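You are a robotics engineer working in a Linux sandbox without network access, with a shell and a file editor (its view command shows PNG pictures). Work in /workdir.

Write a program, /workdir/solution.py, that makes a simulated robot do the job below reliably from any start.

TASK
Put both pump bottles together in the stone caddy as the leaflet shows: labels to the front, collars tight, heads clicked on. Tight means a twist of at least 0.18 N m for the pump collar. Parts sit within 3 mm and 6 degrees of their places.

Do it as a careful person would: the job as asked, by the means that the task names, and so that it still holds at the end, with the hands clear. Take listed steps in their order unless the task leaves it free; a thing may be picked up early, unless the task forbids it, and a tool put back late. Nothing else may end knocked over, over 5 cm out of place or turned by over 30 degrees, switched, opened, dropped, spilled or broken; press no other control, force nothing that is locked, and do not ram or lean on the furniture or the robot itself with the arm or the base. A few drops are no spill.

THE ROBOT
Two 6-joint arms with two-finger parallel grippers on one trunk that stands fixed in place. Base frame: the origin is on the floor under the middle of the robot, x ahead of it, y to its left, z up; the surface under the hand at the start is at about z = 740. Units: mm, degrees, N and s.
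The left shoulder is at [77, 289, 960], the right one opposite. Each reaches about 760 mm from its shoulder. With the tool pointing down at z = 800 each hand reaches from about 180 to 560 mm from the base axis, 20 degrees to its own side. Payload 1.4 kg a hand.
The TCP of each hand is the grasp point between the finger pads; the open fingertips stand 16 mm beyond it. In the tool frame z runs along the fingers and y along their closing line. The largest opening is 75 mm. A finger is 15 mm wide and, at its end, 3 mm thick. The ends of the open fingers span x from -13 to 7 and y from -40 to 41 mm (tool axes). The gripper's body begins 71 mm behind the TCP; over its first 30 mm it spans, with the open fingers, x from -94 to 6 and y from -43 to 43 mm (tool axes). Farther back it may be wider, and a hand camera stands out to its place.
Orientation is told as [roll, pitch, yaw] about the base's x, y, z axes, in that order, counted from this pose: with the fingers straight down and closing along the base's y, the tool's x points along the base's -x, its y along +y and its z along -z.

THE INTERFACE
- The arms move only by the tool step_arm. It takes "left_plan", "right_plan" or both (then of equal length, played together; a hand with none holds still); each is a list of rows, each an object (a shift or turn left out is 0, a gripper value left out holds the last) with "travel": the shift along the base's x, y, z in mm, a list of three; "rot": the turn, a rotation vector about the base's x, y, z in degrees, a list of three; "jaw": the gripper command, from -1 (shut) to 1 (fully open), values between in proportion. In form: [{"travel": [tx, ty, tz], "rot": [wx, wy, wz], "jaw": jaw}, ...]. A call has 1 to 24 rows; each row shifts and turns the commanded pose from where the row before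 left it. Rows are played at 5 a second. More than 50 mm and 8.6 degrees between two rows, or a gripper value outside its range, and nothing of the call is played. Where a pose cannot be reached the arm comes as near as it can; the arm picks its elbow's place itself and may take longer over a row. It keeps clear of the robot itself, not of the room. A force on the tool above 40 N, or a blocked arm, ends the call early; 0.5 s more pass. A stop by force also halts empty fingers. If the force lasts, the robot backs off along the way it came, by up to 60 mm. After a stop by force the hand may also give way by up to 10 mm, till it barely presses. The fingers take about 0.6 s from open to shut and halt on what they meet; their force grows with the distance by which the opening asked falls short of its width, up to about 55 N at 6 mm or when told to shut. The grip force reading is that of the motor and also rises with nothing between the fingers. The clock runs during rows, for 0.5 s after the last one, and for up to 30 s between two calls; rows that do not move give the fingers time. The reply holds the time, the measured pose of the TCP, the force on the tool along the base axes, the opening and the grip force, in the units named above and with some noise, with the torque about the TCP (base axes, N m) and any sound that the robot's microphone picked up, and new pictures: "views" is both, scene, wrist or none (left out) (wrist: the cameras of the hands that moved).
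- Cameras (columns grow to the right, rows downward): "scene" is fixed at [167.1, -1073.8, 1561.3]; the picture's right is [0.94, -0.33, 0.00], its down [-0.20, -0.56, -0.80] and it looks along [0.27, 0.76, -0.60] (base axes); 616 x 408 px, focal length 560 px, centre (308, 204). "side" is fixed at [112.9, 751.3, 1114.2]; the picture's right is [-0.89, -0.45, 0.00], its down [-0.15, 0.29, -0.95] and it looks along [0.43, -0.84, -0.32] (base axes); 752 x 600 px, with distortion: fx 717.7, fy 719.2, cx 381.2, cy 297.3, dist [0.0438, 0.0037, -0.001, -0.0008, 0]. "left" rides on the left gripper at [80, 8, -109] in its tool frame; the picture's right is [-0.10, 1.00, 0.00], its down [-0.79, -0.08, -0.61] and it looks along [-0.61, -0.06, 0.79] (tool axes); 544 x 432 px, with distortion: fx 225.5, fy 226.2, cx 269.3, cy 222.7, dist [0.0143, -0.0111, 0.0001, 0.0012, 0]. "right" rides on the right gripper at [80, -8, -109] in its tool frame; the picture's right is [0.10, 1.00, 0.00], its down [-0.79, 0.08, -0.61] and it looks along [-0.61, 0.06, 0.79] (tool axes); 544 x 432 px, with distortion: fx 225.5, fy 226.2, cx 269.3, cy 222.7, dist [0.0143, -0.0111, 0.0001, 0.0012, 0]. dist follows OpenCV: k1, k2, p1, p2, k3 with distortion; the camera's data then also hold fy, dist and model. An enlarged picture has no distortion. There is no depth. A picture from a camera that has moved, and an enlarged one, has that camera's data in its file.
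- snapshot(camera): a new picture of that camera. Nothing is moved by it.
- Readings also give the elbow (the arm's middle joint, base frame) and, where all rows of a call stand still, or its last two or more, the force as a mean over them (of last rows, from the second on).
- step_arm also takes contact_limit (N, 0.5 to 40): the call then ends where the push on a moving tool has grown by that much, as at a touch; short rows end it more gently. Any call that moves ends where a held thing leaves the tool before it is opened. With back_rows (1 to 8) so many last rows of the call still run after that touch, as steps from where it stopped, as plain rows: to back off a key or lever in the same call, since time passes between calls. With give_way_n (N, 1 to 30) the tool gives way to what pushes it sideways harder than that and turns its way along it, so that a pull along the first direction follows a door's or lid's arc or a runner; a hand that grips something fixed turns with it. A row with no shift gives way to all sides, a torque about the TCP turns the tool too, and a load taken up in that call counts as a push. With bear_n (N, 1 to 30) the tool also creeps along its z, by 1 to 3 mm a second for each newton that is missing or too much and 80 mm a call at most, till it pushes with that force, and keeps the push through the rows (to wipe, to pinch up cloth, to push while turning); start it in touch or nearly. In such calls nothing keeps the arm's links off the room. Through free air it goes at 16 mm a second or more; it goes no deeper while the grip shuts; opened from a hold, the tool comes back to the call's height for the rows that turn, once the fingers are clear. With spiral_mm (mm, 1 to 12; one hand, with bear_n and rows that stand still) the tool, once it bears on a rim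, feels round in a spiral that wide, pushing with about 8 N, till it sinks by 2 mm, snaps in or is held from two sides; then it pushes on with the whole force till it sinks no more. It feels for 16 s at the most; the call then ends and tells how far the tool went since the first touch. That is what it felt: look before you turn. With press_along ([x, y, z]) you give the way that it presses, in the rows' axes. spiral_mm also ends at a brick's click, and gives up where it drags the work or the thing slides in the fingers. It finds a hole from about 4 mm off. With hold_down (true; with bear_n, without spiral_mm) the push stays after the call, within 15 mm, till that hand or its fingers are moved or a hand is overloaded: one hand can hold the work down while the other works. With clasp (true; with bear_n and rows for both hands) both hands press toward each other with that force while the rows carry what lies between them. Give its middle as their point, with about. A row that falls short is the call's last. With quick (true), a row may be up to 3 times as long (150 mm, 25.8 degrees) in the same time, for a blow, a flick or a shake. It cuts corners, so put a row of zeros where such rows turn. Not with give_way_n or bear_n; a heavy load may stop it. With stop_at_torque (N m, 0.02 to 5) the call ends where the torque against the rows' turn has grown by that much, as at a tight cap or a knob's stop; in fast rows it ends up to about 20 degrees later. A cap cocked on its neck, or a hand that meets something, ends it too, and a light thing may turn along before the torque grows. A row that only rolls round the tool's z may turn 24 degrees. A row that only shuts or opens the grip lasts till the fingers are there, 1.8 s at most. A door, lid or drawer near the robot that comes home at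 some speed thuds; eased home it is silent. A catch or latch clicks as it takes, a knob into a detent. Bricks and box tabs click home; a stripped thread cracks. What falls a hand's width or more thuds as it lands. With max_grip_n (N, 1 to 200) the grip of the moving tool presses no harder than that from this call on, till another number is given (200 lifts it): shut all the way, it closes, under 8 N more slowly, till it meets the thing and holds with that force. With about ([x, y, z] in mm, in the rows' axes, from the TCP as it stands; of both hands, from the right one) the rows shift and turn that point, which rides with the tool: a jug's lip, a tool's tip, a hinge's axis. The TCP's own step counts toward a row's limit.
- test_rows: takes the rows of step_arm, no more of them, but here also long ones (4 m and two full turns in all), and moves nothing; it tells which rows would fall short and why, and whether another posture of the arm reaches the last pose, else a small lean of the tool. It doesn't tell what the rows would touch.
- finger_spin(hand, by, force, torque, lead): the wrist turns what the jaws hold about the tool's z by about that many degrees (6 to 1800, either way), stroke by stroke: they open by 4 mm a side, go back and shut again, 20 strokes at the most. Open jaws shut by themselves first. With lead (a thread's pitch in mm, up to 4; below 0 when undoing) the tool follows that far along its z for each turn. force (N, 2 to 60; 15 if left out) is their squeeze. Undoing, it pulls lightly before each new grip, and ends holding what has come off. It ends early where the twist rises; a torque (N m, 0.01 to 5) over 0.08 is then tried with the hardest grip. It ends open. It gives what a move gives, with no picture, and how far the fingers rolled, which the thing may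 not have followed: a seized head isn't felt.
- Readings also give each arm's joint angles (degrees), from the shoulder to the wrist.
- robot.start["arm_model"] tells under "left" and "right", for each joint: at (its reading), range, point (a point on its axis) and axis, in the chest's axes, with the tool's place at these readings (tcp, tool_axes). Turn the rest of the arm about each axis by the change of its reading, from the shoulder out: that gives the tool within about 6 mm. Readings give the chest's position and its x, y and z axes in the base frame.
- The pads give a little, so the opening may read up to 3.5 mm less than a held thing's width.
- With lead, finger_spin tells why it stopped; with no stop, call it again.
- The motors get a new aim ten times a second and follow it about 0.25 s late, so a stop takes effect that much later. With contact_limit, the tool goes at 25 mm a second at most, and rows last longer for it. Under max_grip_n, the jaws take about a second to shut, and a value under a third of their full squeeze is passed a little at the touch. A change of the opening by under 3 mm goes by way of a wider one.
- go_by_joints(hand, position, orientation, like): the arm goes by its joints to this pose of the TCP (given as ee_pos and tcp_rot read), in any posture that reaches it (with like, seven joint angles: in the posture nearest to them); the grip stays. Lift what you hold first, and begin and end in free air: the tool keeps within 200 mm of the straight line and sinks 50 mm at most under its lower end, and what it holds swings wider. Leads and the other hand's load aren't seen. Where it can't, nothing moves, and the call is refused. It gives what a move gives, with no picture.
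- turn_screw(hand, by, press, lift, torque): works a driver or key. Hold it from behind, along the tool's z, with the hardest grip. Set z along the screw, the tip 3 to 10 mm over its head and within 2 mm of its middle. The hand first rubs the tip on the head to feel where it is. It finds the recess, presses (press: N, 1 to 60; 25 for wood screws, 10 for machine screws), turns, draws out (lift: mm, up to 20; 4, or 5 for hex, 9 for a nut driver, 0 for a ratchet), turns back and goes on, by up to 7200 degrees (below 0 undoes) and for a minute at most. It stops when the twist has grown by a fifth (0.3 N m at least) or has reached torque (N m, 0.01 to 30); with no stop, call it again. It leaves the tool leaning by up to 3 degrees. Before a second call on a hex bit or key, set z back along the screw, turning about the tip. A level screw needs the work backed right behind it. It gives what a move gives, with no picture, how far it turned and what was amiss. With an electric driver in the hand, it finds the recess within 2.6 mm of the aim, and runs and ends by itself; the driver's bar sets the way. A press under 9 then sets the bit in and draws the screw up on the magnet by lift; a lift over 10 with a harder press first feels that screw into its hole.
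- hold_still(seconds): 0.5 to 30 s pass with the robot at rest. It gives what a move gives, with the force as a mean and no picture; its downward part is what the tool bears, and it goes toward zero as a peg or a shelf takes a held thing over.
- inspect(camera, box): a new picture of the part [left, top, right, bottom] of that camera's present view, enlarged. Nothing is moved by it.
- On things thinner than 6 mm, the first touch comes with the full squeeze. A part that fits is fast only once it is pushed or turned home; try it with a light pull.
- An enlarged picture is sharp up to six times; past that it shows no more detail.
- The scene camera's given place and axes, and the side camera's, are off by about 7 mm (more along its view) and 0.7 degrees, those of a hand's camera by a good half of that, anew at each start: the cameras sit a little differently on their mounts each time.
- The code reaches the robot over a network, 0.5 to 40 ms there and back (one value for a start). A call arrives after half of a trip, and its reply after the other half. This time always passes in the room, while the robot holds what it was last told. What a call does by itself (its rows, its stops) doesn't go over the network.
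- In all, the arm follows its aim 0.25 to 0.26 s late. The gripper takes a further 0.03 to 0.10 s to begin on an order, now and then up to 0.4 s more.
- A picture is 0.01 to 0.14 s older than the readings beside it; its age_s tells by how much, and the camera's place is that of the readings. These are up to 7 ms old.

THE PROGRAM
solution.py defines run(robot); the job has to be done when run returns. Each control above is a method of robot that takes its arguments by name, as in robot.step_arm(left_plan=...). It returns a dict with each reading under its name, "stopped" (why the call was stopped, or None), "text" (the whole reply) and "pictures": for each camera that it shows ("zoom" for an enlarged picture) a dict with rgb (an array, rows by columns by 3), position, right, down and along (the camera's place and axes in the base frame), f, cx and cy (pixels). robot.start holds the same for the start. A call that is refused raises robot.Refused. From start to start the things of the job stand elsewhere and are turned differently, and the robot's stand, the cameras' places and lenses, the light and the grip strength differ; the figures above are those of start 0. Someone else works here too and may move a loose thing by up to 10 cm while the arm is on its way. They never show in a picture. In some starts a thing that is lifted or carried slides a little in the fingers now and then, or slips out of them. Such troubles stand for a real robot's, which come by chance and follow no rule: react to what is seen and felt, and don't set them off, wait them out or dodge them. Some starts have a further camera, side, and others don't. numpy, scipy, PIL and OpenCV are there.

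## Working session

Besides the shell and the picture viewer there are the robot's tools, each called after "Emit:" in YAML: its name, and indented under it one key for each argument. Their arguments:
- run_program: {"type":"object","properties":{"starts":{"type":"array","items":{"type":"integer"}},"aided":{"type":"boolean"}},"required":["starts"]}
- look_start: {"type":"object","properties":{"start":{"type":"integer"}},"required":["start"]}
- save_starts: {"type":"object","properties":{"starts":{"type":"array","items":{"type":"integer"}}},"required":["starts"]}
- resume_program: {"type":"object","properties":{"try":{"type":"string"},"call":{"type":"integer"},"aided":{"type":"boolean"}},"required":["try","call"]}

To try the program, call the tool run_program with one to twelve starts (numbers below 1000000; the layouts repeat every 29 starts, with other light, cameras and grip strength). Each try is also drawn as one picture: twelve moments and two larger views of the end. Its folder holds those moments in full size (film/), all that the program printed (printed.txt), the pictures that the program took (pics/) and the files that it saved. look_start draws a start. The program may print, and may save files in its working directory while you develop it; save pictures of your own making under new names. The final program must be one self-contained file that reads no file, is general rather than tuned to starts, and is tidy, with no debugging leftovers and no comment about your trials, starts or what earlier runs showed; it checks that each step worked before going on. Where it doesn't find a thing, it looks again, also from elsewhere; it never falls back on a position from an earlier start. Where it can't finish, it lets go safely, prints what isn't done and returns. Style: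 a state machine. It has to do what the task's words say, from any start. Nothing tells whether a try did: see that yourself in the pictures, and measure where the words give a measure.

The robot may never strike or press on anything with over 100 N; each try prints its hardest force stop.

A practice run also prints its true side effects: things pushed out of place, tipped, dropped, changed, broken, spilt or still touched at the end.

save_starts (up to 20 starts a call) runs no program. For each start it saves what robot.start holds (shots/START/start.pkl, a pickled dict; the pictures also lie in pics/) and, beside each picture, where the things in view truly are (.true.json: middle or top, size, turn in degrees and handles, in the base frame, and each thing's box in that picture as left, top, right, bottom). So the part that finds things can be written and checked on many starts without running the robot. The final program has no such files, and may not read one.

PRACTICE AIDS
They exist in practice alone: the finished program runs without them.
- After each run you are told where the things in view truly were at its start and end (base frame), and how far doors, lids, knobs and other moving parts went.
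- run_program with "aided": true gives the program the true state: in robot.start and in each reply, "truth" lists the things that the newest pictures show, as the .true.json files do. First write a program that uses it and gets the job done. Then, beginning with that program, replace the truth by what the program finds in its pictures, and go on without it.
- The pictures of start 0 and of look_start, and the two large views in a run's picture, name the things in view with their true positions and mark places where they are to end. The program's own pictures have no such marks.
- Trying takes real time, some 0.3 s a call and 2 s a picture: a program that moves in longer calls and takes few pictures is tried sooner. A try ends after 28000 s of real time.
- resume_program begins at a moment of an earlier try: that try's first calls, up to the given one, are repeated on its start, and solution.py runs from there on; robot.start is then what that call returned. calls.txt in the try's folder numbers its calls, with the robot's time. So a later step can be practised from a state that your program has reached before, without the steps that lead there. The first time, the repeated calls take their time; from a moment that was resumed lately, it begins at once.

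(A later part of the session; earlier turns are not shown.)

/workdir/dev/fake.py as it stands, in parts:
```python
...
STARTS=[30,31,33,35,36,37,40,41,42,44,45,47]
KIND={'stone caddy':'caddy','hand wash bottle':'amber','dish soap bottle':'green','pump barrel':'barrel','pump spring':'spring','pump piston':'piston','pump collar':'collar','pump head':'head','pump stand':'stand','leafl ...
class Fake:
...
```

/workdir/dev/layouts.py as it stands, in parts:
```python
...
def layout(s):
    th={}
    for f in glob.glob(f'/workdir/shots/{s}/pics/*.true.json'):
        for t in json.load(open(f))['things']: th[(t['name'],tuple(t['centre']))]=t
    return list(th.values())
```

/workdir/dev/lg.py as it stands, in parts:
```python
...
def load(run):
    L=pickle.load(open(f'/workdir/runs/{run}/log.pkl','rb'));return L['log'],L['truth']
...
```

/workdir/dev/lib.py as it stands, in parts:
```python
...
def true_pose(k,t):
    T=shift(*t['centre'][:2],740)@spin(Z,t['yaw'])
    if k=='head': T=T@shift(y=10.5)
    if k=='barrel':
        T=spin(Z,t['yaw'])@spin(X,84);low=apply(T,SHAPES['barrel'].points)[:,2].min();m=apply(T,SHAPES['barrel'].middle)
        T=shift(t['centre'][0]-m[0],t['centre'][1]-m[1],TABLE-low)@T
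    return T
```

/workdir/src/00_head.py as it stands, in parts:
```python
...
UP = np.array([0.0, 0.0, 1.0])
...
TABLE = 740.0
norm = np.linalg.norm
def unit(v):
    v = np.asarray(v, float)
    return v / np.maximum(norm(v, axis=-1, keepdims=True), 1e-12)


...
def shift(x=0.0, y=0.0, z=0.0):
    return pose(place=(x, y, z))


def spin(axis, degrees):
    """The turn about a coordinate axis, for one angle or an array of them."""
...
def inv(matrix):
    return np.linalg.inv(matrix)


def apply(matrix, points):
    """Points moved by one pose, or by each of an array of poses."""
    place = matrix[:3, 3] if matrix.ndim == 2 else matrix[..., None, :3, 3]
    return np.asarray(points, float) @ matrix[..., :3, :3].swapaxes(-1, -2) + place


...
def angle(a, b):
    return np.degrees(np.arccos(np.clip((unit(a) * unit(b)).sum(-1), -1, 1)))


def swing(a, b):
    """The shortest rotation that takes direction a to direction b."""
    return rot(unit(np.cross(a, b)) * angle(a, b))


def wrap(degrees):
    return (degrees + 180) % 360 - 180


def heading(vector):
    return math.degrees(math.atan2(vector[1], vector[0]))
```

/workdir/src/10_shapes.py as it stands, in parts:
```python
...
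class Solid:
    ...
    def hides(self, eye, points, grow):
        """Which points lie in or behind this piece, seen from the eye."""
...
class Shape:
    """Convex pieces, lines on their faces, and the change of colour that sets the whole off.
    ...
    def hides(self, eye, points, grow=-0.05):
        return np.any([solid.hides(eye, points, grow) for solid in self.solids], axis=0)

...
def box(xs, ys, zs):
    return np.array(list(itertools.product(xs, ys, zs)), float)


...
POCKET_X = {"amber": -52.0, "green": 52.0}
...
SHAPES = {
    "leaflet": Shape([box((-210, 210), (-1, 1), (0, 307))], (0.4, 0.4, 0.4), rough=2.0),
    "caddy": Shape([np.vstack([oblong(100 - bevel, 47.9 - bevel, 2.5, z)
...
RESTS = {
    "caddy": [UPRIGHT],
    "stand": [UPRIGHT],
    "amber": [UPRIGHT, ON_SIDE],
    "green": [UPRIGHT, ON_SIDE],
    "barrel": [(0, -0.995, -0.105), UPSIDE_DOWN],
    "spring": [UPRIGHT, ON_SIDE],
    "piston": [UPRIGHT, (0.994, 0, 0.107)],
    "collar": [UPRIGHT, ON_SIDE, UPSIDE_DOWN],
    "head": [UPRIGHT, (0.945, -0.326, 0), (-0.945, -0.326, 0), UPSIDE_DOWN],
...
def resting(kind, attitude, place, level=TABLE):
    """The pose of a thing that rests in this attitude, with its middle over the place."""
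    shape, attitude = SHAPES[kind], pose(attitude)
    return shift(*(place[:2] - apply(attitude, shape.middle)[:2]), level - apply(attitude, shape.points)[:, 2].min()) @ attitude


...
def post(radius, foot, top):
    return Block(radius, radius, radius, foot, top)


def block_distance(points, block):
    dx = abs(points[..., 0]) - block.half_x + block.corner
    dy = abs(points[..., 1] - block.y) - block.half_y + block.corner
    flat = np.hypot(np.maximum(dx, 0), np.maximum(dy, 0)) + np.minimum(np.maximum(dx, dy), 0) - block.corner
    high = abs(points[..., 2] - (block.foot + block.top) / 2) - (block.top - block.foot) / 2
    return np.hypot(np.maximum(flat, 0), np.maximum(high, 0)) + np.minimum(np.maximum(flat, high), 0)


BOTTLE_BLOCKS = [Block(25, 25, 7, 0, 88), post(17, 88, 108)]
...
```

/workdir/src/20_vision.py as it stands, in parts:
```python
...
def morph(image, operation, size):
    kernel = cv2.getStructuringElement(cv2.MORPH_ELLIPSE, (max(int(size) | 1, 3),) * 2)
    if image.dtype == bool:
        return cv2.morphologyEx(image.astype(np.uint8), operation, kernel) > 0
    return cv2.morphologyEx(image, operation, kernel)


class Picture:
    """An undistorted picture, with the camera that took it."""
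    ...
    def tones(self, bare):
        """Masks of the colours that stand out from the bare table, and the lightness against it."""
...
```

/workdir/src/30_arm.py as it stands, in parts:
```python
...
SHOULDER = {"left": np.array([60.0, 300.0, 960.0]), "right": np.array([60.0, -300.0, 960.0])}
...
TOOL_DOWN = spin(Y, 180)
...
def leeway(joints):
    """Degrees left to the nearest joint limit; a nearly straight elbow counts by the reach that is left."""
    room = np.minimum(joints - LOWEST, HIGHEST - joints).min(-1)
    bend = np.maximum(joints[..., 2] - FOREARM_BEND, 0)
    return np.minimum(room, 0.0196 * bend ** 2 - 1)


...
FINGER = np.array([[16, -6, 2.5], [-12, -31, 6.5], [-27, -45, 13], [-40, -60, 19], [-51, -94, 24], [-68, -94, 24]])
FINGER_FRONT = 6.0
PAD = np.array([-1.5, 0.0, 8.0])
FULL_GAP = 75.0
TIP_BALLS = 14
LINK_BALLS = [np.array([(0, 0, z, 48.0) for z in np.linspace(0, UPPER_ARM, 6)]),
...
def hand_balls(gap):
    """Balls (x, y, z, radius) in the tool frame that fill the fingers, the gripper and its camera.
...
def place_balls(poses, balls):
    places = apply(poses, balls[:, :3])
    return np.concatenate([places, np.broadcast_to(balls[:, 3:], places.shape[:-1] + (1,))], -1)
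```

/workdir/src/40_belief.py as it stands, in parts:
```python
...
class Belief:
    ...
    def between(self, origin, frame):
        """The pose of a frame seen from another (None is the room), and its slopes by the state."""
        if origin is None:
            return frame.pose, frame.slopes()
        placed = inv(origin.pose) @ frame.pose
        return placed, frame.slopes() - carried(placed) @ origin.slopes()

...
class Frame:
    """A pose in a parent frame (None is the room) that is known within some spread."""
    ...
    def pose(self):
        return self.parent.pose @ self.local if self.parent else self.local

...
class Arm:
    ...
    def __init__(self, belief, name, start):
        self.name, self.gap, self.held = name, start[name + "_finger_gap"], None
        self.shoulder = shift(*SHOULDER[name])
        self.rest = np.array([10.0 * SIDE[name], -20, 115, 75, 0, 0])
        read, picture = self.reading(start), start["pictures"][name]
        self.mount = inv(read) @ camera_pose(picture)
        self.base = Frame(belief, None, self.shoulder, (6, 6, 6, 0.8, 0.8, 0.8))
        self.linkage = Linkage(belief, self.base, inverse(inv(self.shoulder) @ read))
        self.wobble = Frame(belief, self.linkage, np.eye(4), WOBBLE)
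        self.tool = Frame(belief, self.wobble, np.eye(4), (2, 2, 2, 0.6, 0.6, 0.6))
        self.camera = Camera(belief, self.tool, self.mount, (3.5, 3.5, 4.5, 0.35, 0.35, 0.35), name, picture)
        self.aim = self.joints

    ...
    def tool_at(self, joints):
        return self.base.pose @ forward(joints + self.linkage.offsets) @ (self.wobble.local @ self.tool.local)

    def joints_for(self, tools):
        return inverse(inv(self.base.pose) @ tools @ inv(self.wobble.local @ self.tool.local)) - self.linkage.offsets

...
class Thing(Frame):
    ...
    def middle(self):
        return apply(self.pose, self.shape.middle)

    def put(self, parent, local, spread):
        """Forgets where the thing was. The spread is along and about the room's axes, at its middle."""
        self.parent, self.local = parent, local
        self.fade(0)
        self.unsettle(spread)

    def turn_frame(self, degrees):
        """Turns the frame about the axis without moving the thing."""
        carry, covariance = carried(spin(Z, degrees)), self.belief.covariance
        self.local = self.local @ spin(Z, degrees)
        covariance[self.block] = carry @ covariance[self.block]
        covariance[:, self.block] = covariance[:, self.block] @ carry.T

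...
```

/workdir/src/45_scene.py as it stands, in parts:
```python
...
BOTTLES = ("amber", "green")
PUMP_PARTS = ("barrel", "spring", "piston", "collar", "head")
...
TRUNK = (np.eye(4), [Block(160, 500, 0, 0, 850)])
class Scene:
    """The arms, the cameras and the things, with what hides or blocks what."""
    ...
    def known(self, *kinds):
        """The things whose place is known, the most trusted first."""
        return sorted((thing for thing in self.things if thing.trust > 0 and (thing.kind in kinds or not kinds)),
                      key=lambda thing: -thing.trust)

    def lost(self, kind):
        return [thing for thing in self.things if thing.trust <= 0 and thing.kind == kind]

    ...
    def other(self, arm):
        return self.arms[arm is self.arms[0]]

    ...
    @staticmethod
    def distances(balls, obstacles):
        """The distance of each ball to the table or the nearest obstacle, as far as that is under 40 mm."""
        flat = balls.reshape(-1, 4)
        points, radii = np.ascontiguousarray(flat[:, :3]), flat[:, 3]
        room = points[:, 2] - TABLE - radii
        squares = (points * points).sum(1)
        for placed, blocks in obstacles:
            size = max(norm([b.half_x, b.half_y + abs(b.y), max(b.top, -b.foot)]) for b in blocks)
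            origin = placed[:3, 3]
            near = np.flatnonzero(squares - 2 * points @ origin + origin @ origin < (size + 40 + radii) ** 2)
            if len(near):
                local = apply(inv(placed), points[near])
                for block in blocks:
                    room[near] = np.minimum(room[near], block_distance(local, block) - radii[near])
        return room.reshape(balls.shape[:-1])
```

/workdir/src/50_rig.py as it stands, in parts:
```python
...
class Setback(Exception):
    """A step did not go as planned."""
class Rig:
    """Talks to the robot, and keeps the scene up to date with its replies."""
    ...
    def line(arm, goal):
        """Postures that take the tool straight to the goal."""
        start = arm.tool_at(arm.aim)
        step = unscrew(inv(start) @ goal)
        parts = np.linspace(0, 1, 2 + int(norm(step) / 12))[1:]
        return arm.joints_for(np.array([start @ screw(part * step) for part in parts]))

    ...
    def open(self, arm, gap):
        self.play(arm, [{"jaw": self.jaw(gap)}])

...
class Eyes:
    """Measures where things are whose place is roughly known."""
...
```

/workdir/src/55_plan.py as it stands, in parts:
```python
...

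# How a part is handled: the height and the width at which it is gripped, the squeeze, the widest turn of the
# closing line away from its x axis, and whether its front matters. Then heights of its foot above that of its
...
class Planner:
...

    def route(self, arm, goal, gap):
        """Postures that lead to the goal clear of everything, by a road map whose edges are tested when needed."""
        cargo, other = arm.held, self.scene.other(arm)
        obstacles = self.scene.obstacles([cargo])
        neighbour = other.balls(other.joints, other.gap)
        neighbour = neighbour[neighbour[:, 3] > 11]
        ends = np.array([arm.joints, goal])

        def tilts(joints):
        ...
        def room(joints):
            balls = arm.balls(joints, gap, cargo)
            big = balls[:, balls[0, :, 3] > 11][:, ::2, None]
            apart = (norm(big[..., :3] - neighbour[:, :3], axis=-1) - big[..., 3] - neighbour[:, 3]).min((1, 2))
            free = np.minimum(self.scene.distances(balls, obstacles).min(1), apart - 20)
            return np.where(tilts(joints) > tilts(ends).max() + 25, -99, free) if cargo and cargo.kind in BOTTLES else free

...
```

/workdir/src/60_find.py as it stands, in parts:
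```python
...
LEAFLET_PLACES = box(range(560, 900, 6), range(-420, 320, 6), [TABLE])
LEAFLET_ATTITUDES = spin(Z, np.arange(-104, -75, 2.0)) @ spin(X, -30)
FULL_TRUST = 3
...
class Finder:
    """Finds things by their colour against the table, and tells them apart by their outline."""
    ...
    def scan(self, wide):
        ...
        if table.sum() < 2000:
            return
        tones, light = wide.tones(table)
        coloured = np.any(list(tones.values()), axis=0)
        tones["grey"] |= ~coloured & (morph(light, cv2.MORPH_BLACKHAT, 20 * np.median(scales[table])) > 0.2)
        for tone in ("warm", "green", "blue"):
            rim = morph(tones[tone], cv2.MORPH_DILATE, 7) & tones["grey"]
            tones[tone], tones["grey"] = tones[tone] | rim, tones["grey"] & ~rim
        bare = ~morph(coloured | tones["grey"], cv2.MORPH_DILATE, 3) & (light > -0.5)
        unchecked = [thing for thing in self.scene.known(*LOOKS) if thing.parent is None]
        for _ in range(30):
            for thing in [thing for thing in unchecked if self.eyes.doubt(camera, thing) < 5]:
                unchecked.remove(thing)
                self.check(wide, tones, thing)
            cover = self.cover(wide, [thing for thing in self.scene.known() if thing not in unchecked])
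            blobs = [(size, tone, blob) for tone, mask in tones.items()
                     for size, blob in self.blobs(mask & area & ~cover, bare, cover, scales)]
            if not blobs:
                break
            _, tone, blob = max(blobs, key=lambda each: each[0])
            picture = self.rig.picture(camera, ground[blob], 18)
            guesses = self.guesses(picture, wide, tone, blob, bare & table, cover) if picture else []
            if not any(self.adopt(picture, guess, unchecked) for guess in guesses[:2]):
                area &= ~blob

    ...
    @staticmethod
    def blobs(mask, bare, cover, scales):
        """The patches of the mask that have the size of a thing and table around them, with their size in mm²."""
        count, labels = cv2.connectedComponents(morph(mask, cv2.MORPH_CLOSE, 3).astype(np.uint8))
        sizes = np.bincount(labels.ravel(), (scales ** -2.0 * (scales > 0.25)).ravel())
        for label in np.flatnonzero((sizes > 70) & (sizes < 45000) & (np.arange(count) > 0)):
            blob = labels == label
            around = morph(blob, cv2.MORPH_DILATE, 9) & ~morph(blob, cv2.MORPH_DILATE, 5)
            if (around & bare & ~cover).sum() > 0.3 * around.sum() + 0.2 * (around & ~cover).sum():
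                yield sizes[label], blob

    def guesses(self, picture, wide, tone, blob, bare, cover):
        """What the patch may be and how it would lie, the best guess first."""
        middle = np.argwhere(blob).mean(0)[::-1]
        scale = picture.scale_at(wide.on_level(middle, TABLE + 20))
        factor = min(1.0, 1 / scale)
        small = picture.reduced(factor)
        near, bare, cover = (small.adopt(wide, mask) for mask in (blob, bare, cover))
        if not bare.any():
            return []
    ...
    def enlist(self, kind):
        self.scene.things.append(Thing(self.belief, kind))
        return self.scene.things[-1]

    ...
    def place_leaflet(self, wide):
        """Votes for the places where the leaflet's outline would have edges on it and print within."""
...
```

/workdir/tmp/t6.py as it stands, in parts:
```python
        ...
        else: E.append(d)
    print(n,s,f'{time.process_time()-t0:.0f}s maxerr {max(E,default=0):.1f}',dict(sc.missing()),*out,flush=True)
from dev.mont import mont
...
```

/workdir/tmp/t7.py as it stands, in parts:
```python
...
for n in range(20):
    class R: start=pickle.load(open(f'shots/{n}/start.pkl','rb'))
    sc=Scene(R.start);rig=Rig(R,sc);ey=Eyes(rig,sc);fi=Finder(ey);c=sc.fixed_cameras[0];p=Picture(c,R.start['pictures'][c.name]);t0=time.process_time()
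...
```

View /workdir/tmp/a.png

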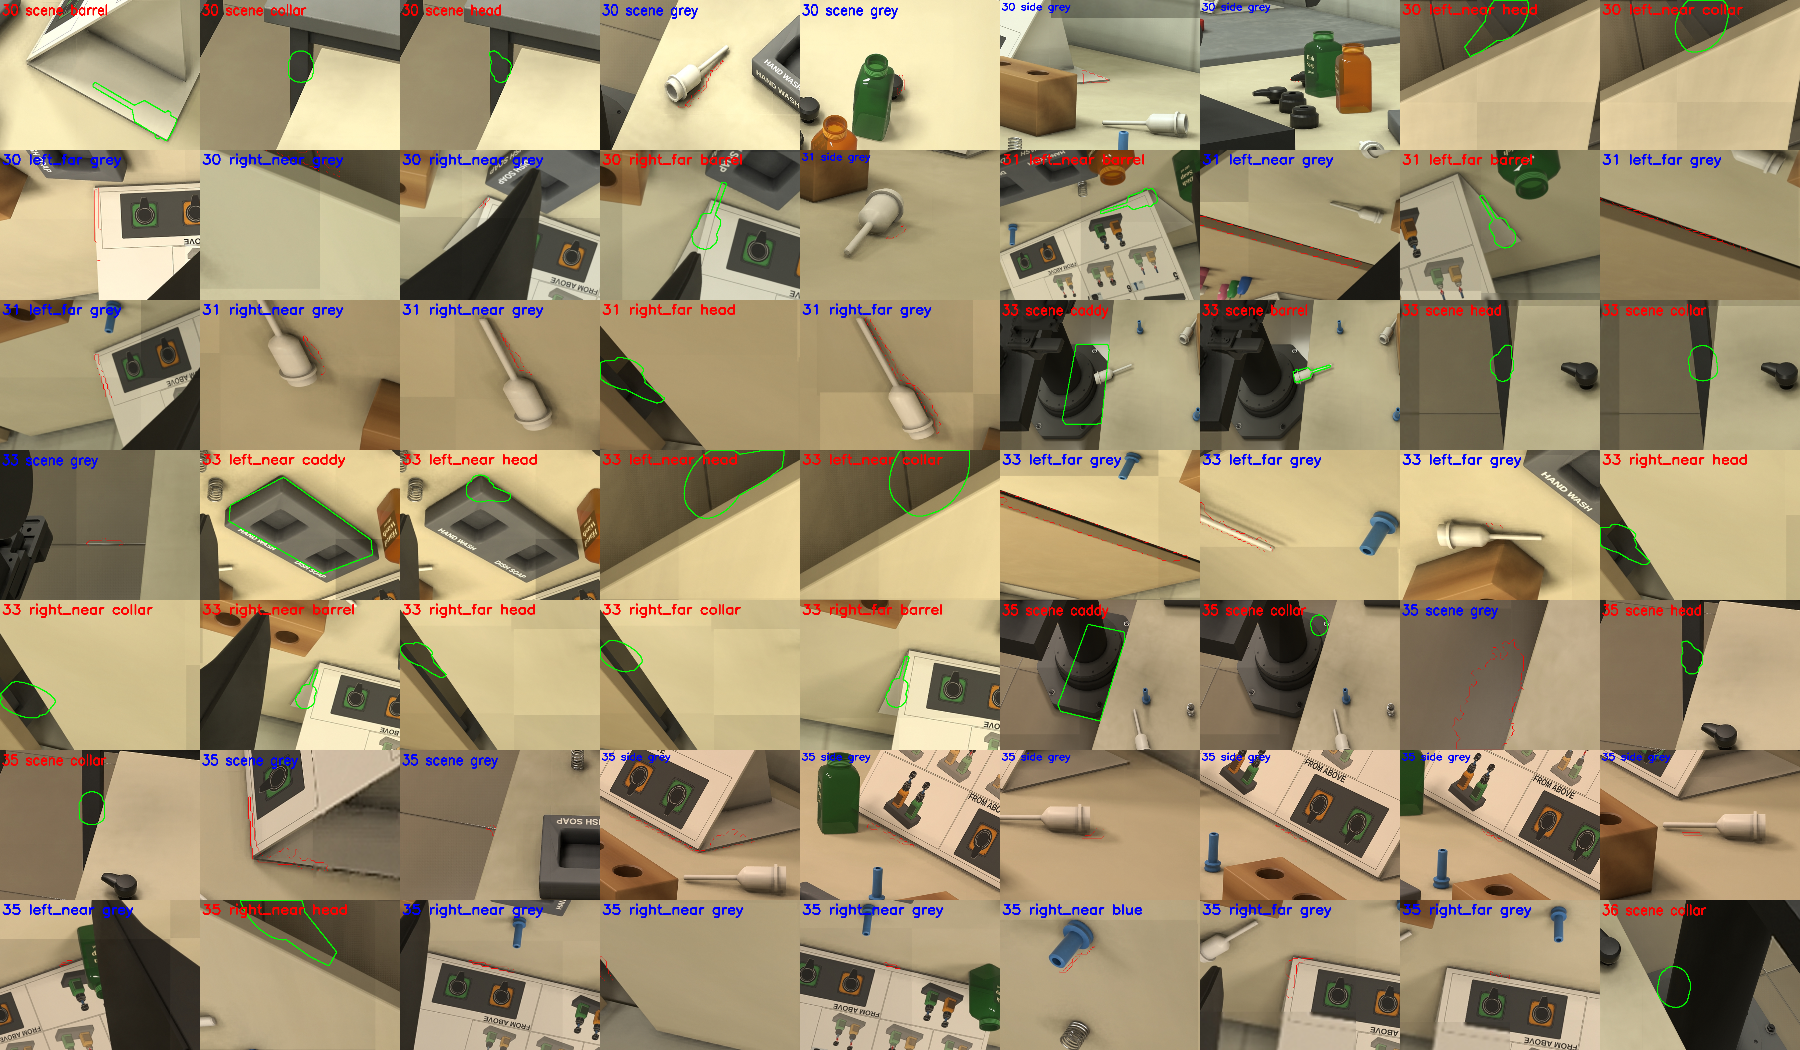

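```bash
cd /workdir; export OMP_NUM_THREADS=1 OPENBLAS_NUM_THREADS=1; python - <<'E'
from dev.sub import *
sub('src/10_shapes.py','Shape([box((-210, 210), (-1, 1), (0, 307))], (0.4, 0.4, 0.4), rough=2.0)','''Shape([box((-210, 210), (-1, 1), (0, 307)), apply(spin(X, 30), box((-210, 210), (0, 193), (0, 3)))],
                     (0.4, 0.4, 0.4), rough=2.0)''')
between('src/60_find.py','    def blobs(','    def guesses(','''    def blobs(mask, table, cover, scales):
        """The patches of the mask that have the bulk of a thing and table around them, with their area."""
        count, labels = cv2.connectedComponents(morph(mask & ~cover, cv2.MORPH_CLOSE, 3).astype(np.uint8))
        sizes = np.bincount(labels.ravel(), (scales ** -2.0).ravel())
        thick = cv2.distanceTransform((labels > 0).astype(np.uint8), cv2.DIST_L2, 3) > np.maximum(4.5 * scales, 1.5)
        for label in np.unique(labels[thick]):
            blob = labels == label
            around = morph(blob, cv2.MORPH_DILATE, 9) & ~morph(blob, cv2.MORPH_DILATE, 5)
            if sizes[label] < 45000 and (around & table & ~cover).sum() > 0.15 * around.sum() + 0.35 * (around & ~cover).sum():
                yield sizes[label], blob

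''')
sub('src/60_find.py','self.blobs(mask & area & ~cover, bare, cover, scales)','self.blobs(mask & area, bare, cover, scales)','count, labels = cv2.conn','_, labels = cv2.conn',
'bare = ~morph(coloured | tones["grey"], cv2.MORPH_DILATE, 3) & (light > -0.5)','bare = area & ~morph(coloured | tones["grey"], cv2.MORPH_DILATE, 3) & (light > -0.5)','np.arange(-104, -75, 2.0)','np.arange(-112, -67, 2.0)')
sub('src/45_scene.py','def distances(balls, obstacles):','def distances(balls, obstacles, table=TABLE):','points[:, 2] - TABLE - radii','points[:, 2] - table - radii')
between('src/55_plan.py','# How a part is handled','    def route(self','''# A way to hold a thing: the height and the width at which it is gripped, the squeeze, how far the fingertips reach
# past that point, how much wider the fingers open, and how far the closing line may turn away from its x axis.
Hold = namedtuple("Hold", "height width force depth room skew", defaults=[8, 14, 90])
BOTTLE_HOLDS = [Hold(103.5, 34, 55), Hold(102, 34, 55, 5, 10)]

# The first hold is the usual one, the others are for tight places. The stand is taken by its two holes.
HOLDS = {
    "amber": BOTTLE_HOLDS,
    "green": BOTTLE_HOLDS,
    "barrel": [Hold(96, 32.4, 50), Hold(96, 32.4, 50, 5, 10), Hold(76, 26.1, 50, 5, 10),
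               Hold(46, 5.7, 50, 6, 12), Hold(25, 5.7, 50, 5, 12)],
    "spring": [Hold(22, 16.8, 10), Hold(22, 16.8, 10, 5, 10)],
    "piston": [Hold(35, 11.2, 25), Hold(42, 11.2, 25, 6, 10)],
    "collar": [Hold(13, 41.4, 30), Hold(13, 41.4, 30, 5, 10)],
    "head": [Hold(18, 34, 55, 8, 14, 30), Hold(18, 34, 55, 6, 10, 45)],
    "stand": [Hold(75, 49, 200, 9, 18, 0)],
}

# Heights of a part's foot above that of its bottle: when it is clear of what it goes into, when it meets the
# narrowest place on its way, when it is let go, and when it has come to rest. Then the part that it goes into.
Fitting = namedtuple("Fitting", "clear gate release seat host")
FITTINGS = {
    "amber": Fitting(24, 24, 0, 0, "caddy"),
    "green": Fitting(24, 24, 0, 0, "caddy"),
    "barrel": Fitting(108, 48, 25, 14, "bottle"),
    "spring": Fitting(120, 120, 109, 82, "barrel"),
    "piston": Fitting(120, 120, 109, 108, "barrel"),
    "collar": Fitting(156, 131, 101.5, 101.5, "piston"),
    "head": Fitting(156, 156, 152, 144.6, "piston"),
}
FACING = BOTTLES + ("head",)
FINISHED_BOTTLE = BOTTLE_BLOCKS + [post(21, 96, 170)]
GRIP_TURNS, GRIP_LEANS = np.meshgrid(np.arange(0, 360, 6.0), np.arange(-120, 121, 6.0), indexing="ij")
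HOVER = 40.0
TRAVEL_ROOM = 28.0
JOINT_LEVERS = np.array([8.0, 8, 6, 4, 3, 2])
EASY, AWKWARD = 6.0, 9.0

# Grips are tool poses in the thing's frame. A final move takes the thing to its place in a bottle or the caddy.
Picks = namedtuple("Picks", "arm hold grips costs")
Move = namedtuple("Move", "cost arm thing hold grip goal final")


@functools.lru_cache
def grips(hold):
    """The closing line crosses the thing's axis at each turn, and the fingers lean about that line."""
    pad = shift(-PAD[0], 0, hold.depth - FINGER[0, 0])
    return shift(z=hold.height) @ spin(Z, GRIP_TURNS + 90) @ TOOL_DOWN @ spin(Y, -GRIP_LEANS) @ pad


def poor_view(grip):
    """The cost of how badly the hand's camera sees the foot of a thing in this grip."""
    lean = np.degrees(np.arctan2(-grip[..., Z, X], -grip[..., Z, Z]))
    return ((lean - 20) / 50) ** 2 + 4 * np.exp(-((lean + 33) / 18) ** 2)


def shortfall(value, comfortable, least):
    """A cost that rises from nothing at a comfortable value to one at the least that will do."""
    return np.where(value < least, np.inf, (np.maximum(comfortable - value, 0) / (comfortable - least)) ** 2)


def cheapest(moves):
    return min((move for move in moves if move and np.isfinite(move.cost)), key=lambda move: move.cost, default=None)


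class Planner:
    """Chooses grips, places and ways. Reserved are the frames and blocks of room that will be filled later."""

    def __init__(self, scene):
        self.scene, self.random = scene, np.random.default_rng(0)
        self.reserved, self.table = [], None

    def strain(self, arm, tools, lift, gap, obstacles):
        """How near the arm comes to its limits and to obstacles at each tool pose and straight above it.

        An open fingertip may brush the table, which the soft arm gives way to.
        """
        joints = arm.joints_for(np.array([shift(z=height) @ tools for height in (0, lift / 2, lift)]))
        tips = place_balls(tools, hand_balls(round(gap))[:TIP_BALLS])
        cost = 4 * shortfall(leeway(joints).min(0), 20, 2) + 3 * shortfall((tips[..., 2] - tips[..., 3]).min(-1) - TABLE, 4, -3.5)
        able = np.isfinite(cost)
        if able.any():
            balls = arm.balls(joints[:, able], gap)
            cost[able] += shortfall(self.scene.distances(balls[..., :TIP_BALLS, :], obstacles, 0).min((0, 2)), 5, 0.5)
            cost[able] += 4 * shortfall(self.scene.distances(balls[..., TIP_BALLS:, :], obstacles).min((0, 2)), 10, 1)
        return cost

    def grip_costs(self, arm, thing, hold, placed, obstacles, lift=HOVER):
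        tools = placed @ grips(hold)
        allowed = (abs(wrap(2 * GRIP_TURNS)) <= 2 * hold.skew) & (tools[..., Z, Z] < 0.3)
        if thing.kind == "stand":
            allowed &= abs(GRIP_LEANS - 24) <= 12
        else:
            obstacles = obstacles + [(placed, thing.blocks)]
        cost = np.full(allowed.shape, np.inf)
        cost[allowed] = self.strain(arm, tools[allowed], lift, hold.width + hold.room, obstacles)
        return cost + 4 * tools[..., Z, Y] ** 2 + (wrap(2 * GRIP_TURNS) / 80) ** 2 * (hold.skew < 90)

    def picks(self, thing, placed, obstacles, holds):
        """The grips that can take the thing from a pose; of a round thing, only the best at each lean."""
        found = []
        for arm, hold in itertools.product(self.scene.arms, holds):
            cost = self.grip_costs(arm, thing, hold, placed, obstacles) + 1.5 * (hold != HOLDS[thing.kind][0])
            keep = np.isfinite(cost) & ((cost == cost.min(0)) | (thing.kind in FACING))
            if keep.any():
                found.append(Picks(arm, hold, grips(hold)[keep], cost[keep]))
        return found

    def lasting(self):
        """The obstacles that are there to stay, now or later."""
        return [TRUNK] + [(frame.pose, blocks) for frame, blocks in self.reserved] + [
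            (thing.pose, thing.blocks) for thing in self.scene.known("leaflet", "caddy")]

    def is_awkward(self, thing):
        """Whether the thing would be hard to take once the bottles are in the way."""
        return all(picks.costs.min() > 4 for picks in self.picks(thing, thing.pose, self.lasting(), HOLDS[thing.kind][:1]))

    def fitting(self, thing, picks, socket):
        """The best way to take the part to its place with one of these grips."""
        fitting = FITTINGS[thing.kind]
        goals = socket @ spin(Z, np.arange(0, 360, 360 if thing.kind in FACING else 10))
        lowered = goals @ shift(z=fitting.release)
        cost = picks.costs + poor_view(picks.grips) + self.strain(
            picks.arm, lowered[:, None] @ picks.grips, fitting.clear - fitting.release + 18,
            picks.hold.width + picks.hold.room, self.scene.obstacles([thing]))
        goal, grip = np.unravel_index(cost.argmin(), cost.shape)
        return Move(cost[goal, grip], picks.arm, thing, picks.hold, picks.grips[grip], goals[goal], True)

    def putting(self, thing, picks, goal):
        """The best way to put the thing down at the goal with one of these grips."""
        cost = picks.costs + self.strain(picks.arm, goal @ picks.grips, HOVER, picks.hold.width + picks.hold.room,
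                                         self.scene.obstacles([thing]))
        return Move(cost.min(), picks.arm, thing, picks.hold, picks.grips[cost.argmin()], goal, False)

    def free_places(self, thing, attitude, keep_off):
        """Poses on the table, in several parts of it and at several turns, with room around them."""
        (near, right), (_, left) = self.table
        spots = box(np.arange(near, 601, 20), np.arange(right, left, 20), [0])
        obstacles = self.scene.obstacles([thing]) + self.lasting() + keep_off
        for turn in range(0, 360, 30):
            placed = resting(thing.kind, spin(Z, turn) @ attitude, np.zeros(2))
            points = spots[:, None] + apply(placed, thing.balls[:, :3])
            room = np.min([block_distance(apply(inv(frame), points), block) - thing.balls[:, 3]
                           for frame, blocks in obstacles for block in blocks], axis=(0, 2))
            cramped = 200 * shortfall(room, 60, 12) + 100 * shortfall(points[..., 0].min(1) - near, 40, 0)
            if np.isfinite(cramped).any():
                for spot in {np.argmin(cramped + norm(spots[:, :2] - wish, axis=1)) for wish in HANDY_PLACES}:
                    yield shift(*spots[spot]) @ placed

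    def detour(self, thing, all_picks, socket, keep_off=()):
        """The best way to put the thing down where it can be gripped anew, and taken on to the socket if given."""
        downs = unit(RESTS[thing.kind])
        present = downs[np.argmax(downs @ -thing.pose[Z, :3])]
        attitudes = [pose(swing(down, -UP)) for down in downs if angle(down, present) > 1 < angle(present, downs[0])]
        attitudes.append(thing.settled(present))
        moves = [cheapest(self.putting(thing, picks, goal) for picks in all_picks)
                 for attitude in attitudes for goal in self.free_places(thing, attitude, list(keep_off))]
        best, obstacles = None, self.scene.obstacles([thing]) + self.lasting()
        for move in sorted(filter(None, moves), key=lambda each: each.cost):
            if socket is None:
                return move
            if best and move.cost + 2.5 > best.cost:
                break
            onward = cheapest(self.fitting(thing, picks, socket)
                              for picks in self.picks(thing, move.goal, obstacles, HOLDS[thing.kind][:1]))
            best = cheapest([best, move._replace(cost=move.cost + (onward.cost + 1.5 if onward else 2 * AWKWARD))])
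        return best

    def onward(self, thing, all_picks, socket, due):
        """The best move with one of these grips: straight to the socket if the part is due and that is easy."""
        direct = cheapest(self.fitting(thing, picks, socket) for picks in all_picks if due)
        return direct if direct and direct.cost < EASY else cheapest([direct, self.detour(thing, all_picks, socket)])

    def clearing(self, thing, blocker):
        """The best way to move another thing out of the way, with the cost of the grip that this allows."""
        freed = self.picks(thing, thing.pose, self.scene.obstacles([thing, blocker]), HOLDS[thing.kind])
        if not freed:
            return None
        arm, hold, all_grips, costs = min(freed, key=lambda picks: picks.costs.min())
        balls = arm.balls(arm.joints_for(thing.pose @ all_grips[costs.argmin()]), hold.width + hold.room)
        keep_off = [(shift(*ball[:3]), [post(ball[3], -ball[3], ball[3])]) for ball in balls if ball[3] > 11]
        picks = self.picks(blocker, blocker.pose, self.scene.obstacles([blocker]), HOLDS[blocker.kind])
        move = self.detour(blocker, picks, None, keep_off)
        return move and move._replace(cost=costs.min() + 0.2 * move.cost)

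    def plan(self, thing, socket, due):
        """The next move that gets a loose part on its way."""
        picks = self.picks(thing, thing.pose, self.scene.obstacles([thing]), HOLDS[thing.kind])
        least = min((each.costs.min() for each in picks), default=np.inf)
        if least > EASY:
            clearing = cheapest(self.clearing(thing, other) for other in self.scene.loose()
                                if other is not thing and norm(other.middle - thing.middle) < 280)
            if clearing and clearing.cost + 2 < least:
                return clearing._replace(cost=clearing.cost + AWKWARD)
        return self.onward(thing, picks, socket, due)

    def stroke(self, thing, placed):
        """The arm and the grips, in their order, for the longest easy clockwise turn of a thing about its axis."""
        best, obstacles = (0, None, None), self.scene.obstacles([thing])
        hold, count = HOLDS[thing.kind][0], len(GRIP_TURNS)
        for arm in self.scene.arms:
            cost = self.grip_costs(arm, thing, hold, placed, obstacles, 10)
            entries = np.isfinite(self.grip_costs(arm, thing, hold, placed, obstacles, 70))
            for first, lean in np.argwhere(cost < EASY):
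                turns = (first - np.arange(count)) % count
                worst = np.maximum.accumulate(cost[turns, lean])
                worth = np.arange(count) * np.maximum.accumulate(entries[turns, lean]) / (
                    1 + (worst / 4) ** 2 + ((GRIP_LEANS[0, lean] - 15) / 60) ** 2)
                if worth.max() > best[0]:
                    turns = turns[:worth.argmax() + 1]
                    best = (worth.max(), arm, grips(hold)[turns, lean], np.flatnonzero(entries[turns, lean]))
        if not best[0]:
            raise Setback(f"no hand can turn the {thing.kind}")
        return best[1:]

    def viewpoint(self, target, normal=UP):
        """An arm and a free posture from which its camera sees a point on a face with this normal."""
        options = []
        for arm in self.scene.arms:
            bearing = heading(target - SHOULDER[arm.name])
            joints = self.random.uniform((bearing - 50, -30, 30, 110, -60, -90), (bearing + 50, 70, 140, 220, 60, 90), (4000, 6))
            joints[:, 3] -= joints[:, 1] + joints[:, 2]
            cameras = arm.tool_at(joints) @ arm.camera.local
            seen, rays = apply(inv(cameras), [target])[:, 0], cameras[:, :3, 3] - target
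            cost = (angle(rays, normal) / 50) ** 2 + ((norm(rays, axis=1) - 260) / 150) ** 2 + (angle(seen, (0, -0.4, 1)) / 20) ** 4
            for index in np.argsort(cost + shortfall(leeway(joints), 20, 5))[:40]:
                hidden = any(thing.shape.hides(apply(inv(thing.pose), cameras[index, :3, 3]),
                                               apply(inv(thing.pose), [target + 0.1 * rays[index]]))[0]
                             for thing in self.scene.known())
                if not hidden and self.scene.distances(arm.balls(joints[index], FULL_GAP), self.scene.obstacles(), TABLE + 80).min() > 35:
                    options.append((cost[index], arm, joints[index]))
                    break
        if not options:
            raise Setback("there is no place to look from")
        return min(options, key=lambda option: option[0])[1:]

''')
sub('src/55_plan.py','EASY, AWKWARD = 6.0, 9.0\n','EASY, AWKWARD = 6.0, 9.0\nHANDY_PLACES = ((380, -300), (380, 300), (330, 0), (460, -400), (460, 380), (440, -540))\n',
'cargo and cargo.kind in BOTTLES else','cargo and cargo.kind not in PUMP_PARTS else')
sub('src/45_scene.py','''    def lost(self''','''    def loose(self, *kinds):
        return [thing for thing in self.known(*kinds or ("stand",) + BOTTLES + PUMP_PARTS) if thing.parent is None]

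    def lost(self''')
sub('src/40_belief.py','''    def turn_frame(''','''    def settled(self, down):
        """The attitude nearest to the present one in which the thing rests that way, if need be rolled about its axis."""
        rolls = np.arange(0, 360, ROLL_STEPS.get(self.kind, 1))
        downs = apply(pose(self.pose) @ spin(Z, rolls), [down])[:, 0]
        return pose(swing(downs[downs[:, 2].argmin()], -UP) @ self.pose[:3, :3])

    def turn_frame(''')
E
python - <<'E'
from dev.sub import *
between('src/40_belief.py','    def settled(','    def turn_frame(','''    def settled(self):
        """The way of resting that is nearest to the present attitude, and the attitude that goes with it."""
        rolls = spin(Z, np.arange(0, 360, ROLL_STEPS.get(self.kind, 1)))
        downs = apply(pose(self.pose) @ rolls, unit(RESTS[self.kind]))
        roll, way = np.unravel_index(downs[..., 2].argmin(), downs.shape[:2])
        return RESTS[self.kind][way], pose(swing(downs[roll, way], -UP) @ self.pose[:3, :3])

''')
between('src/55_plan.py','        downs = unit(RESTS','        moves = [cheapest(self.putting','''        rests, (present, attitude) = RESTS[thing.kind], thing.settled()
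        attitudes = [attitude] + [pose(swing(down, -UP)) for down in rests[:rests.index(present)]]
''')
sub('src/10_shapes.py','''UPSIDE_DOWN],
}
''','''UPSIDE_DOWN],
}
ROLL_STEPS = {"amber": 90, "green": 90, "head": 360}
''')
E
cat > tmp/t3.py <<'E'
from dev.lib import *
from dev.fake import KIND
from dev.layouts import layout
import pickle,sys,time
for n in map(int,sys.argv[1:]):
    class R: start=pickle.load(open(f'shots/{n}/start.pkl','rb'))
    sc=Scene(R.start);fi=Finder(Eyes(Rig(R,sc),sc));pl=Planner(sc)
    for t in layout(n)+([dict(name='pump stand',centre=[622,-415,778],yaw=-90)] if n==1 else []):
        k=KIND[t['name']]
        if k=='leaflet': continue
        th=fi.enlist(k);th.put(None,true_pose(k,t),(1,1,.2,.2,.2,1));th.trust=3
    for c in sc.fixed_cameras: fi.place_leaflet(Picture(c,R.start['pictures'][c.name]))
    caddy=sc.known('caddy')[0];stand=sc.known('stand')[0];home=Frame(sc.belief,None,stand.pose,np.zeros(6))
    P={s:Frame(sc.belief,caddy,shift(x=POCKET_X[s],z=8),np.zeros(6)) for s in BOTTLES};pl.reserved=[(p,FINISHED_BOTTLE) for p in P.values()]+[(home,stand.blocks)]
    M=np.array([t.middle[:2] for t in sc.loose()]);pl.table=np.array([[M[:,0].min(),-620],M.max(0)])
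    s='';t0=time.process_time();st={k:[] for k in BOTTLES}
    for it in range(30):
        level=min(map(len,st.values()))
        if level==6: break
        due={t:sd for sd in BOTTLES if len(st[sd])==level for t in sc.loose(((sd,)+PUMP_PARTS)[level])}
        if not due: s+=' nopart';break
        awk=[t for t in sc.loose(*PUMP_PARTS,*BOTTLES) if pl.is_awkward(t) and (t.kind not in BOTTLES)]
        if not awk and norm(stand.pose-home.pose)>15:
            m=cheapest(pl.putting(stand,p,home.pose) for p in pl.picks(stand,stand.pose,sc.obstacles([stand]),HOLDS['stand']))
        else: m=cheapest(pl.plan(t,P[due.get(t,'amber')].pose,t in due) for t in awk or due)
        if not m: s+=f' NONE {[(t.kind,t.middle.round()) for t in awk or due]}';break
        s+=f" {m.thing.kind[:2]}{HOLDS[m.thing.kind].index(m.hold) or ''}:{m.cost:.0f}{m.arm.name[0]}{'' if m.final else '*'}"
        if m.final: sd=due[m.thing];m.thing.put(P[sd],shift(z=FITTINGS[m.thing.kind].seat),np.zeros(6));st[sd].append(m.thing)
        else: m.thing.put(None,m.goal,np.zeros(6))
        if m.final and m.thing.kind=='collar': a,G,e=pl.stroke(m.thing,P[sd].pose@shift(z=98.5));s+=f'({a.name[0]}{6*len(G)-6}/{angle(G[0,:3,2],-UP):.0f})'
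    print(n,s,f'{time.process_time()-t0:.0f}s',flush=True)
E
(python tmp/t3.py 0 2 4 6 8 10 12 14 16 18 > tmp/n.txt 2>&1 &) ; python tmp/t3.py 1 3 5 7 9 11 13 15 17 19; sleep 10; cat tmp/n.txt
```

```text
1  st:16r* ba3:14r* st:0r* am:0r gr:2r ba:1r ba:1r sp:0r sp:0r pi:1r pi:1r co:1r(r114/42) co:1r(r198/12) he:2l* he:1r he:1r 9s
3  st:13r* ba3:7r* st:0r* am:0l gr:1l ba:1r ba:1r sp:0r sp:0r pi:0r pi:1r co:1r(r210/6) co:1r(r216/6) he:0r he:0l 13s
5  sp:2r* am:0r gr:2l* gr:0r ba:3r* ba:1r ba:5l sp:0r sp:0r pi:1r pi:1r co:1r(r138/36) co:1r(r126/36) he:1r he:1l 15s
7  pi:2r* st:14r* ba3:8r* st:0r* am:2l* am:0r gr:3l* gr:1r ba:1r ba:4r sp:0r sp:0r pi:0r pi:0r co:1r(r156/24) co:1r(r210/6) he:1l he:2l* he:0r 21s
9  sp:2r* am:1l gr:1l ba:1r ba:3r sp:0r sp:0r pi:0r pi:1r co:1r(r216/6) co:1r(r144/24) he:2l* he:0r he:1l 14s
11  am:0r gr:0r ba:3r ba:3r sp:0r sp:0r pi:0r pi:0r co:1r(r210/6) co:1r(r210/6) he:2l* he:0r he:1l 15s
13  gr:0l am:0l ba:3r ba:3l sp:0r sp:0r pi:0l pi:0r co:1l(l210/6) co:1l(l204/12) he:0l he:2l 11s
15  NONE [('barrel', array([ 770., -445.,  752.]))] 1s
17  am:0l gr:0l ba:1r ba1:6r* ba:1r sp:0r sp:1r pi:0r pi:1r co:1l(l216/6) co:1l(l132/30) he:0l he:0l 10s
19  gr:1r am:4r ba:1r ba:3r* ba:1r sp:0r sp:0r pi:0r pi:1r co:1r(r210/6) co:1r(r204/12) he:1r he:1r 10s
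0  am:0l gr:0l ba:1r ba:1r sp:0r sp:2r pi:0r pi:1r co:1r(r204/12) co:1r(l120/36) he:0l he:0l 8s
2  am:0l gr:0l ba:1r ba1:5r sp:0r sp:3l pi:0r pi:1r co:1r(r156/24) co:1l(l126/42) he:1l he:1l 9s
Traceback (most recent call last):
  File "/workdir/tmp/t3.py", line 13, in <module>
    caddy=sc.known('caddy')[0];stand=sc.known('stand')[0];home=Frame(sc.belief,None,stand.pose,np.zeros(6))
                                     ~~~~~~~~~~~~~~~~~^^^
IndexError: list index out of range
```

```bash
cd /workdir; export OMP_NUM_THREADS=1 OPENBLAS_NUM_THREADS=1; python - <<'E'
from dev.sub import *
sub('src/55_plan.py','abs(GRIP_LEANS - 24) <= 12','abs(GRIP_LEANS - 30) <= 18')
sub('tmp/t3.py',"""layout(n)+([dict(name='pump stand',centre=[622,-415,778],yaw=-90)] if n==1 else []):""","""layout(n)+([dict(name='pump stand',centre={1:[622,-415,778],4:[622,-215,778]}.get(n,[572,-265,778]),yaw=-90)] if not any('stand' in t['name'] for t in layout(n)) else []):""")
E
(python tmp/t3.py 4 6 8 10 12 > tmp/n.txt 2>&1 &) ; python tmp/t3.py 15 14 16 18; sleep 15; cat tmp/n.txt; python - <<'E'
import pickle,numpy as np
for h in('left','right'):
    P=np.array([pickle.load(open(f'shots/{n}/start.pkl','rb'))[h+'_ee_pos'] for n in range(20)]);print(P.min(0),P.max(0))
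E
```

```text
15  NONE [('barrel', array([ 770., -445.,  752.]))] 1s
14  gr:1l am:2r* am:0r ba:1r ba:3r sp:0r sp:0r pi:0r pi:1r co:1r(r156/24) co:1r(r144/30) he:2l* he:0r he:2l* he:0r 16s
16  ba4:7r* gr:0l am:0l ba:1r ba:2r* ba:1l sp:0r sp:0r pi:0r pi:1r co:1r(r210/6) co:1r(r144/36) he:0l he:1l 13s
18  ba4:12r* st:13r* sp1:8r* st:0r* gr:1l am:2l ba:1r ba:2r* ba:1r sp:1r sp:1r pi:1r pi:4r co:1r(r108/48) co:1l(l114/60) he:2l he:0l 14s
4  am:0l gr:2l* gr:1l ba:2r* ba:1l ba:2r* ba:1r sp:1l sp:0l pi:1l pi:1r co:1l(l66/54) co:1l(l126/36) he:4l* he:2l he:2l* he:1r 21s
6  NONE [('barrel', array([ 791., -299.,  752.]))] 1s
8  gr:0l am:0l ba:1r ba:2r sp:0r sp:0r pi:0r pi:1r co:1l(r210/6) co:1r(r138/36) he:0l he:0r 11s
10  st:9r* sp:2r* st:0r* am:0l gr:2l* gr:0l ba:1r ba:2r sp:0r sp:1r pi:1r pi:1l co:1r(r126/42) co:1l(l102/54) he:0l he:3l* he:1l 15s
[ 2.347e+02 -3.000e-01  9.637e+02] [ 351.4  488.3 1024.5]
[ 199.8 -521.6  964.3] [ 341.2  -93.6 1023.4]
```

```bash
cd /workdir; export OMP_NUM_THREADS=1 OPENBLAS_NUM_THREADS=1; sed -n '1,15p' tmp/t3.py > tmp/t9.py; cat >> tmp/t9.py <<'E'
    th=max(sc.loose('barrel'),key=lambda t:t.middle[0]);arm=sc.arms[1];print(fi.leaflet.pose[:3,3],stand.middle,[p.costs.min() for p in pl.picks(stand,stand.pose,sc.obstacles([stand]),HOLDS['stand'])])
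    for h in HOLDS['barrel']:
        T=(th.pose@grips(h)).reshape(-1,4,4);J=arm.joints_for(T);ok=(leeway(J)>2)&(T[:,2,2]<.3)
        if not ok.any(): continue
        B=arm.balls(J[ok],h.width+h.room);D=sc.distances(B,sc.obstacles([stand]));a,b=D[:,:14].min(1),D[:,14:].min(1);i=np.argmax(np.minimum(a+3.5,b-1))
        print(h,leeway(J[ok][i]),a[i],b[i],D[i,14:].argmin()+14,J[ok][i],pl.grip_costs(arm,th,h,th.pose,sc.obstacles([th,stand])).min())
    print(pl.table,len(list(pl.free_places(stand,np.eye(4),[]))))
E
python tmp/t9.py 6 15
```

```text
[794.  18. 740.] [ 622. -315.  778.] [np.float64(0.0)]
Hold(height=76, width=26.1, force=50, depth=5, room=10, skew=90) 3.683856323325557 -8.345442011778516 -37.79398918065294 104 [  -2.81   93.6    39.96  -25.09  -19.8  -114.32] inf
Hold(height=46, width=5.7, force=50, depth=6, room=12, skew=90) 3.0872036001177694 -3.19332556224815 -0.05127718171782103 14 [ -7.43  93.94  28.2   -8.1  -21.71  59.14] inf
Hold(height=25, width=5.7, force=50, depth=5, room=12, skew=90) 6.170202272121075 -4.457617847231221 1.3528803811428114 14 [-3.31 85.54 32.89  8.09 -8.93 48.79] inf
[[ 385. -620.]
 [ 791.  248.]] 34
[ 878. -246.  740.] [ 672. -415.  778.] [np.float64(0.0)]
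Hold(height=76, width=26.1, force=50, depth=5, room=10, skew=90) 2.522762545784289 -8.345442011778516 -37.675532145192165 104 [ -15.18   91.79   43.83  -26.73  -23.   -115.48] inf
Hold(height=46, width=5.7, force=50, depth=6, room=12, skew=90) 2.3478042156245706 -3.214499982881465 0.8794669312099339 14 [-18.8   92.21  26.83   0.05 -20.94  53.31] inf
Hold(height=25, width=5.7, force=50, depth=5, room=12, skew=90) 10.092498489361223 -4.457617847231221 1.3528803811428114 14 [-15.61  83.26  37.55   6.06 -11.57  46.78] inf
[[ 411. -620.]
 [ 789.  203.]] 32
```

```bash
cd /workdir; export OMP_NUM_THREADS=1 OPENBLAS_NUM_THREADS=1; python - <<'E'
from dev.sub import *
sub('src/55_plan.py','shift(-PAD[0], 0, hold.depth - FINGER[0, 0])','shift(hold.depth - FINGER_FRONT - 0.5, 0, hold.depth - FINGER[0, 0])')
sub('src/30_arm.py','TIP_BALLS = 14','TIP_BALLS = 16')
E
python tmp/t9.py 6 15 | grep -v "^\[";  python tmp/t3.py 6 15 18
```

```text
Hold(height=76, width=26.1, force=50, depth=5, room=10, skew=90) 2.041785810971362 -8.437453468845831 -31.15509107995956 104 [  -4.28   93.46   37.85  -19.85  -26.62 -115.96] inf
Hold(height=46, width=5.7, force=50, depth=6, room=12, skew=90) 2.2268329660067234 -2.5150160053473645 0.6270323751829645 14 [ -7.59  94.62  26.59  -7.16 -21.85  59.07] 12.973024769845544
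Hold(height=25, width=5.7, force=50, depth=5, room=12, skew=90) 4.812351861582683 -3.077434232855852 2.7330639955181804 14 [-3.53 86.3  30.98  9.26 -9.11 48.66] 8.040071844027674
 [ 791.  248.]] 34
Hold(height=96, width=32.4, force=50, depth=5, room=10, skew=90) 2.069845274861586 -9.858831286151087 -36.43210216359239 104 [ -15.97   99.72   26.27  -17.    -23.74 -115.75] inf
Hold(height=76, width=26.1, force=50, depth=5, room=10, skew=90) 2.611265401414414 -9.22377767138488 -38.563581647171986 104 [ -14.93   91.48   44.77  -27.39  -22.76 -115.39] inf
Hold(height=46, width=5.7, force=50, depth=6, room=12, skew=90) 3.672051944301648 -2.5150160053473645 0.6270323751829645 14 [-19.87  93.3   29.2   -7.86 -24.84  57.6 ] 12.364585526529035
Hold(height=25, width=5.7, force=50, depth=5, room=12, skew=90) 8.60155318691393 -3.0774342328557385 2.733063995518294 14 [-15.82  83.89  35.89   7.11 -11.74  46.66] 6.796367322723691
 [ 789.  203.]] 32
6  st:19r* ba4:16r* st:0r* am:0r gr:1l ba:1r ba:2r sp:0r sp:0r pi:0r pi:1r co:1r(r204/12) co:1r(r144/30) he:0l he:2l 11s
15  st:17r* ba4:14r* st:0r* gr:0r am:5r ba:1r ba:1r sp:0r sp:0r pi:1r pi1:2r co:1r(r132/36) co:1r(r132/42) he:0r he:2l* he:0r 10s
18  ba4:10r* st:12r* sp1:5r* st:0r* gr:0l am:1l ba:1r ba:2r* ba:1r sp:0r sp:1r pi:1r pi:4r co:1r(r108/48) co:1l(l114/60) he:2l he:0l 11s
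```

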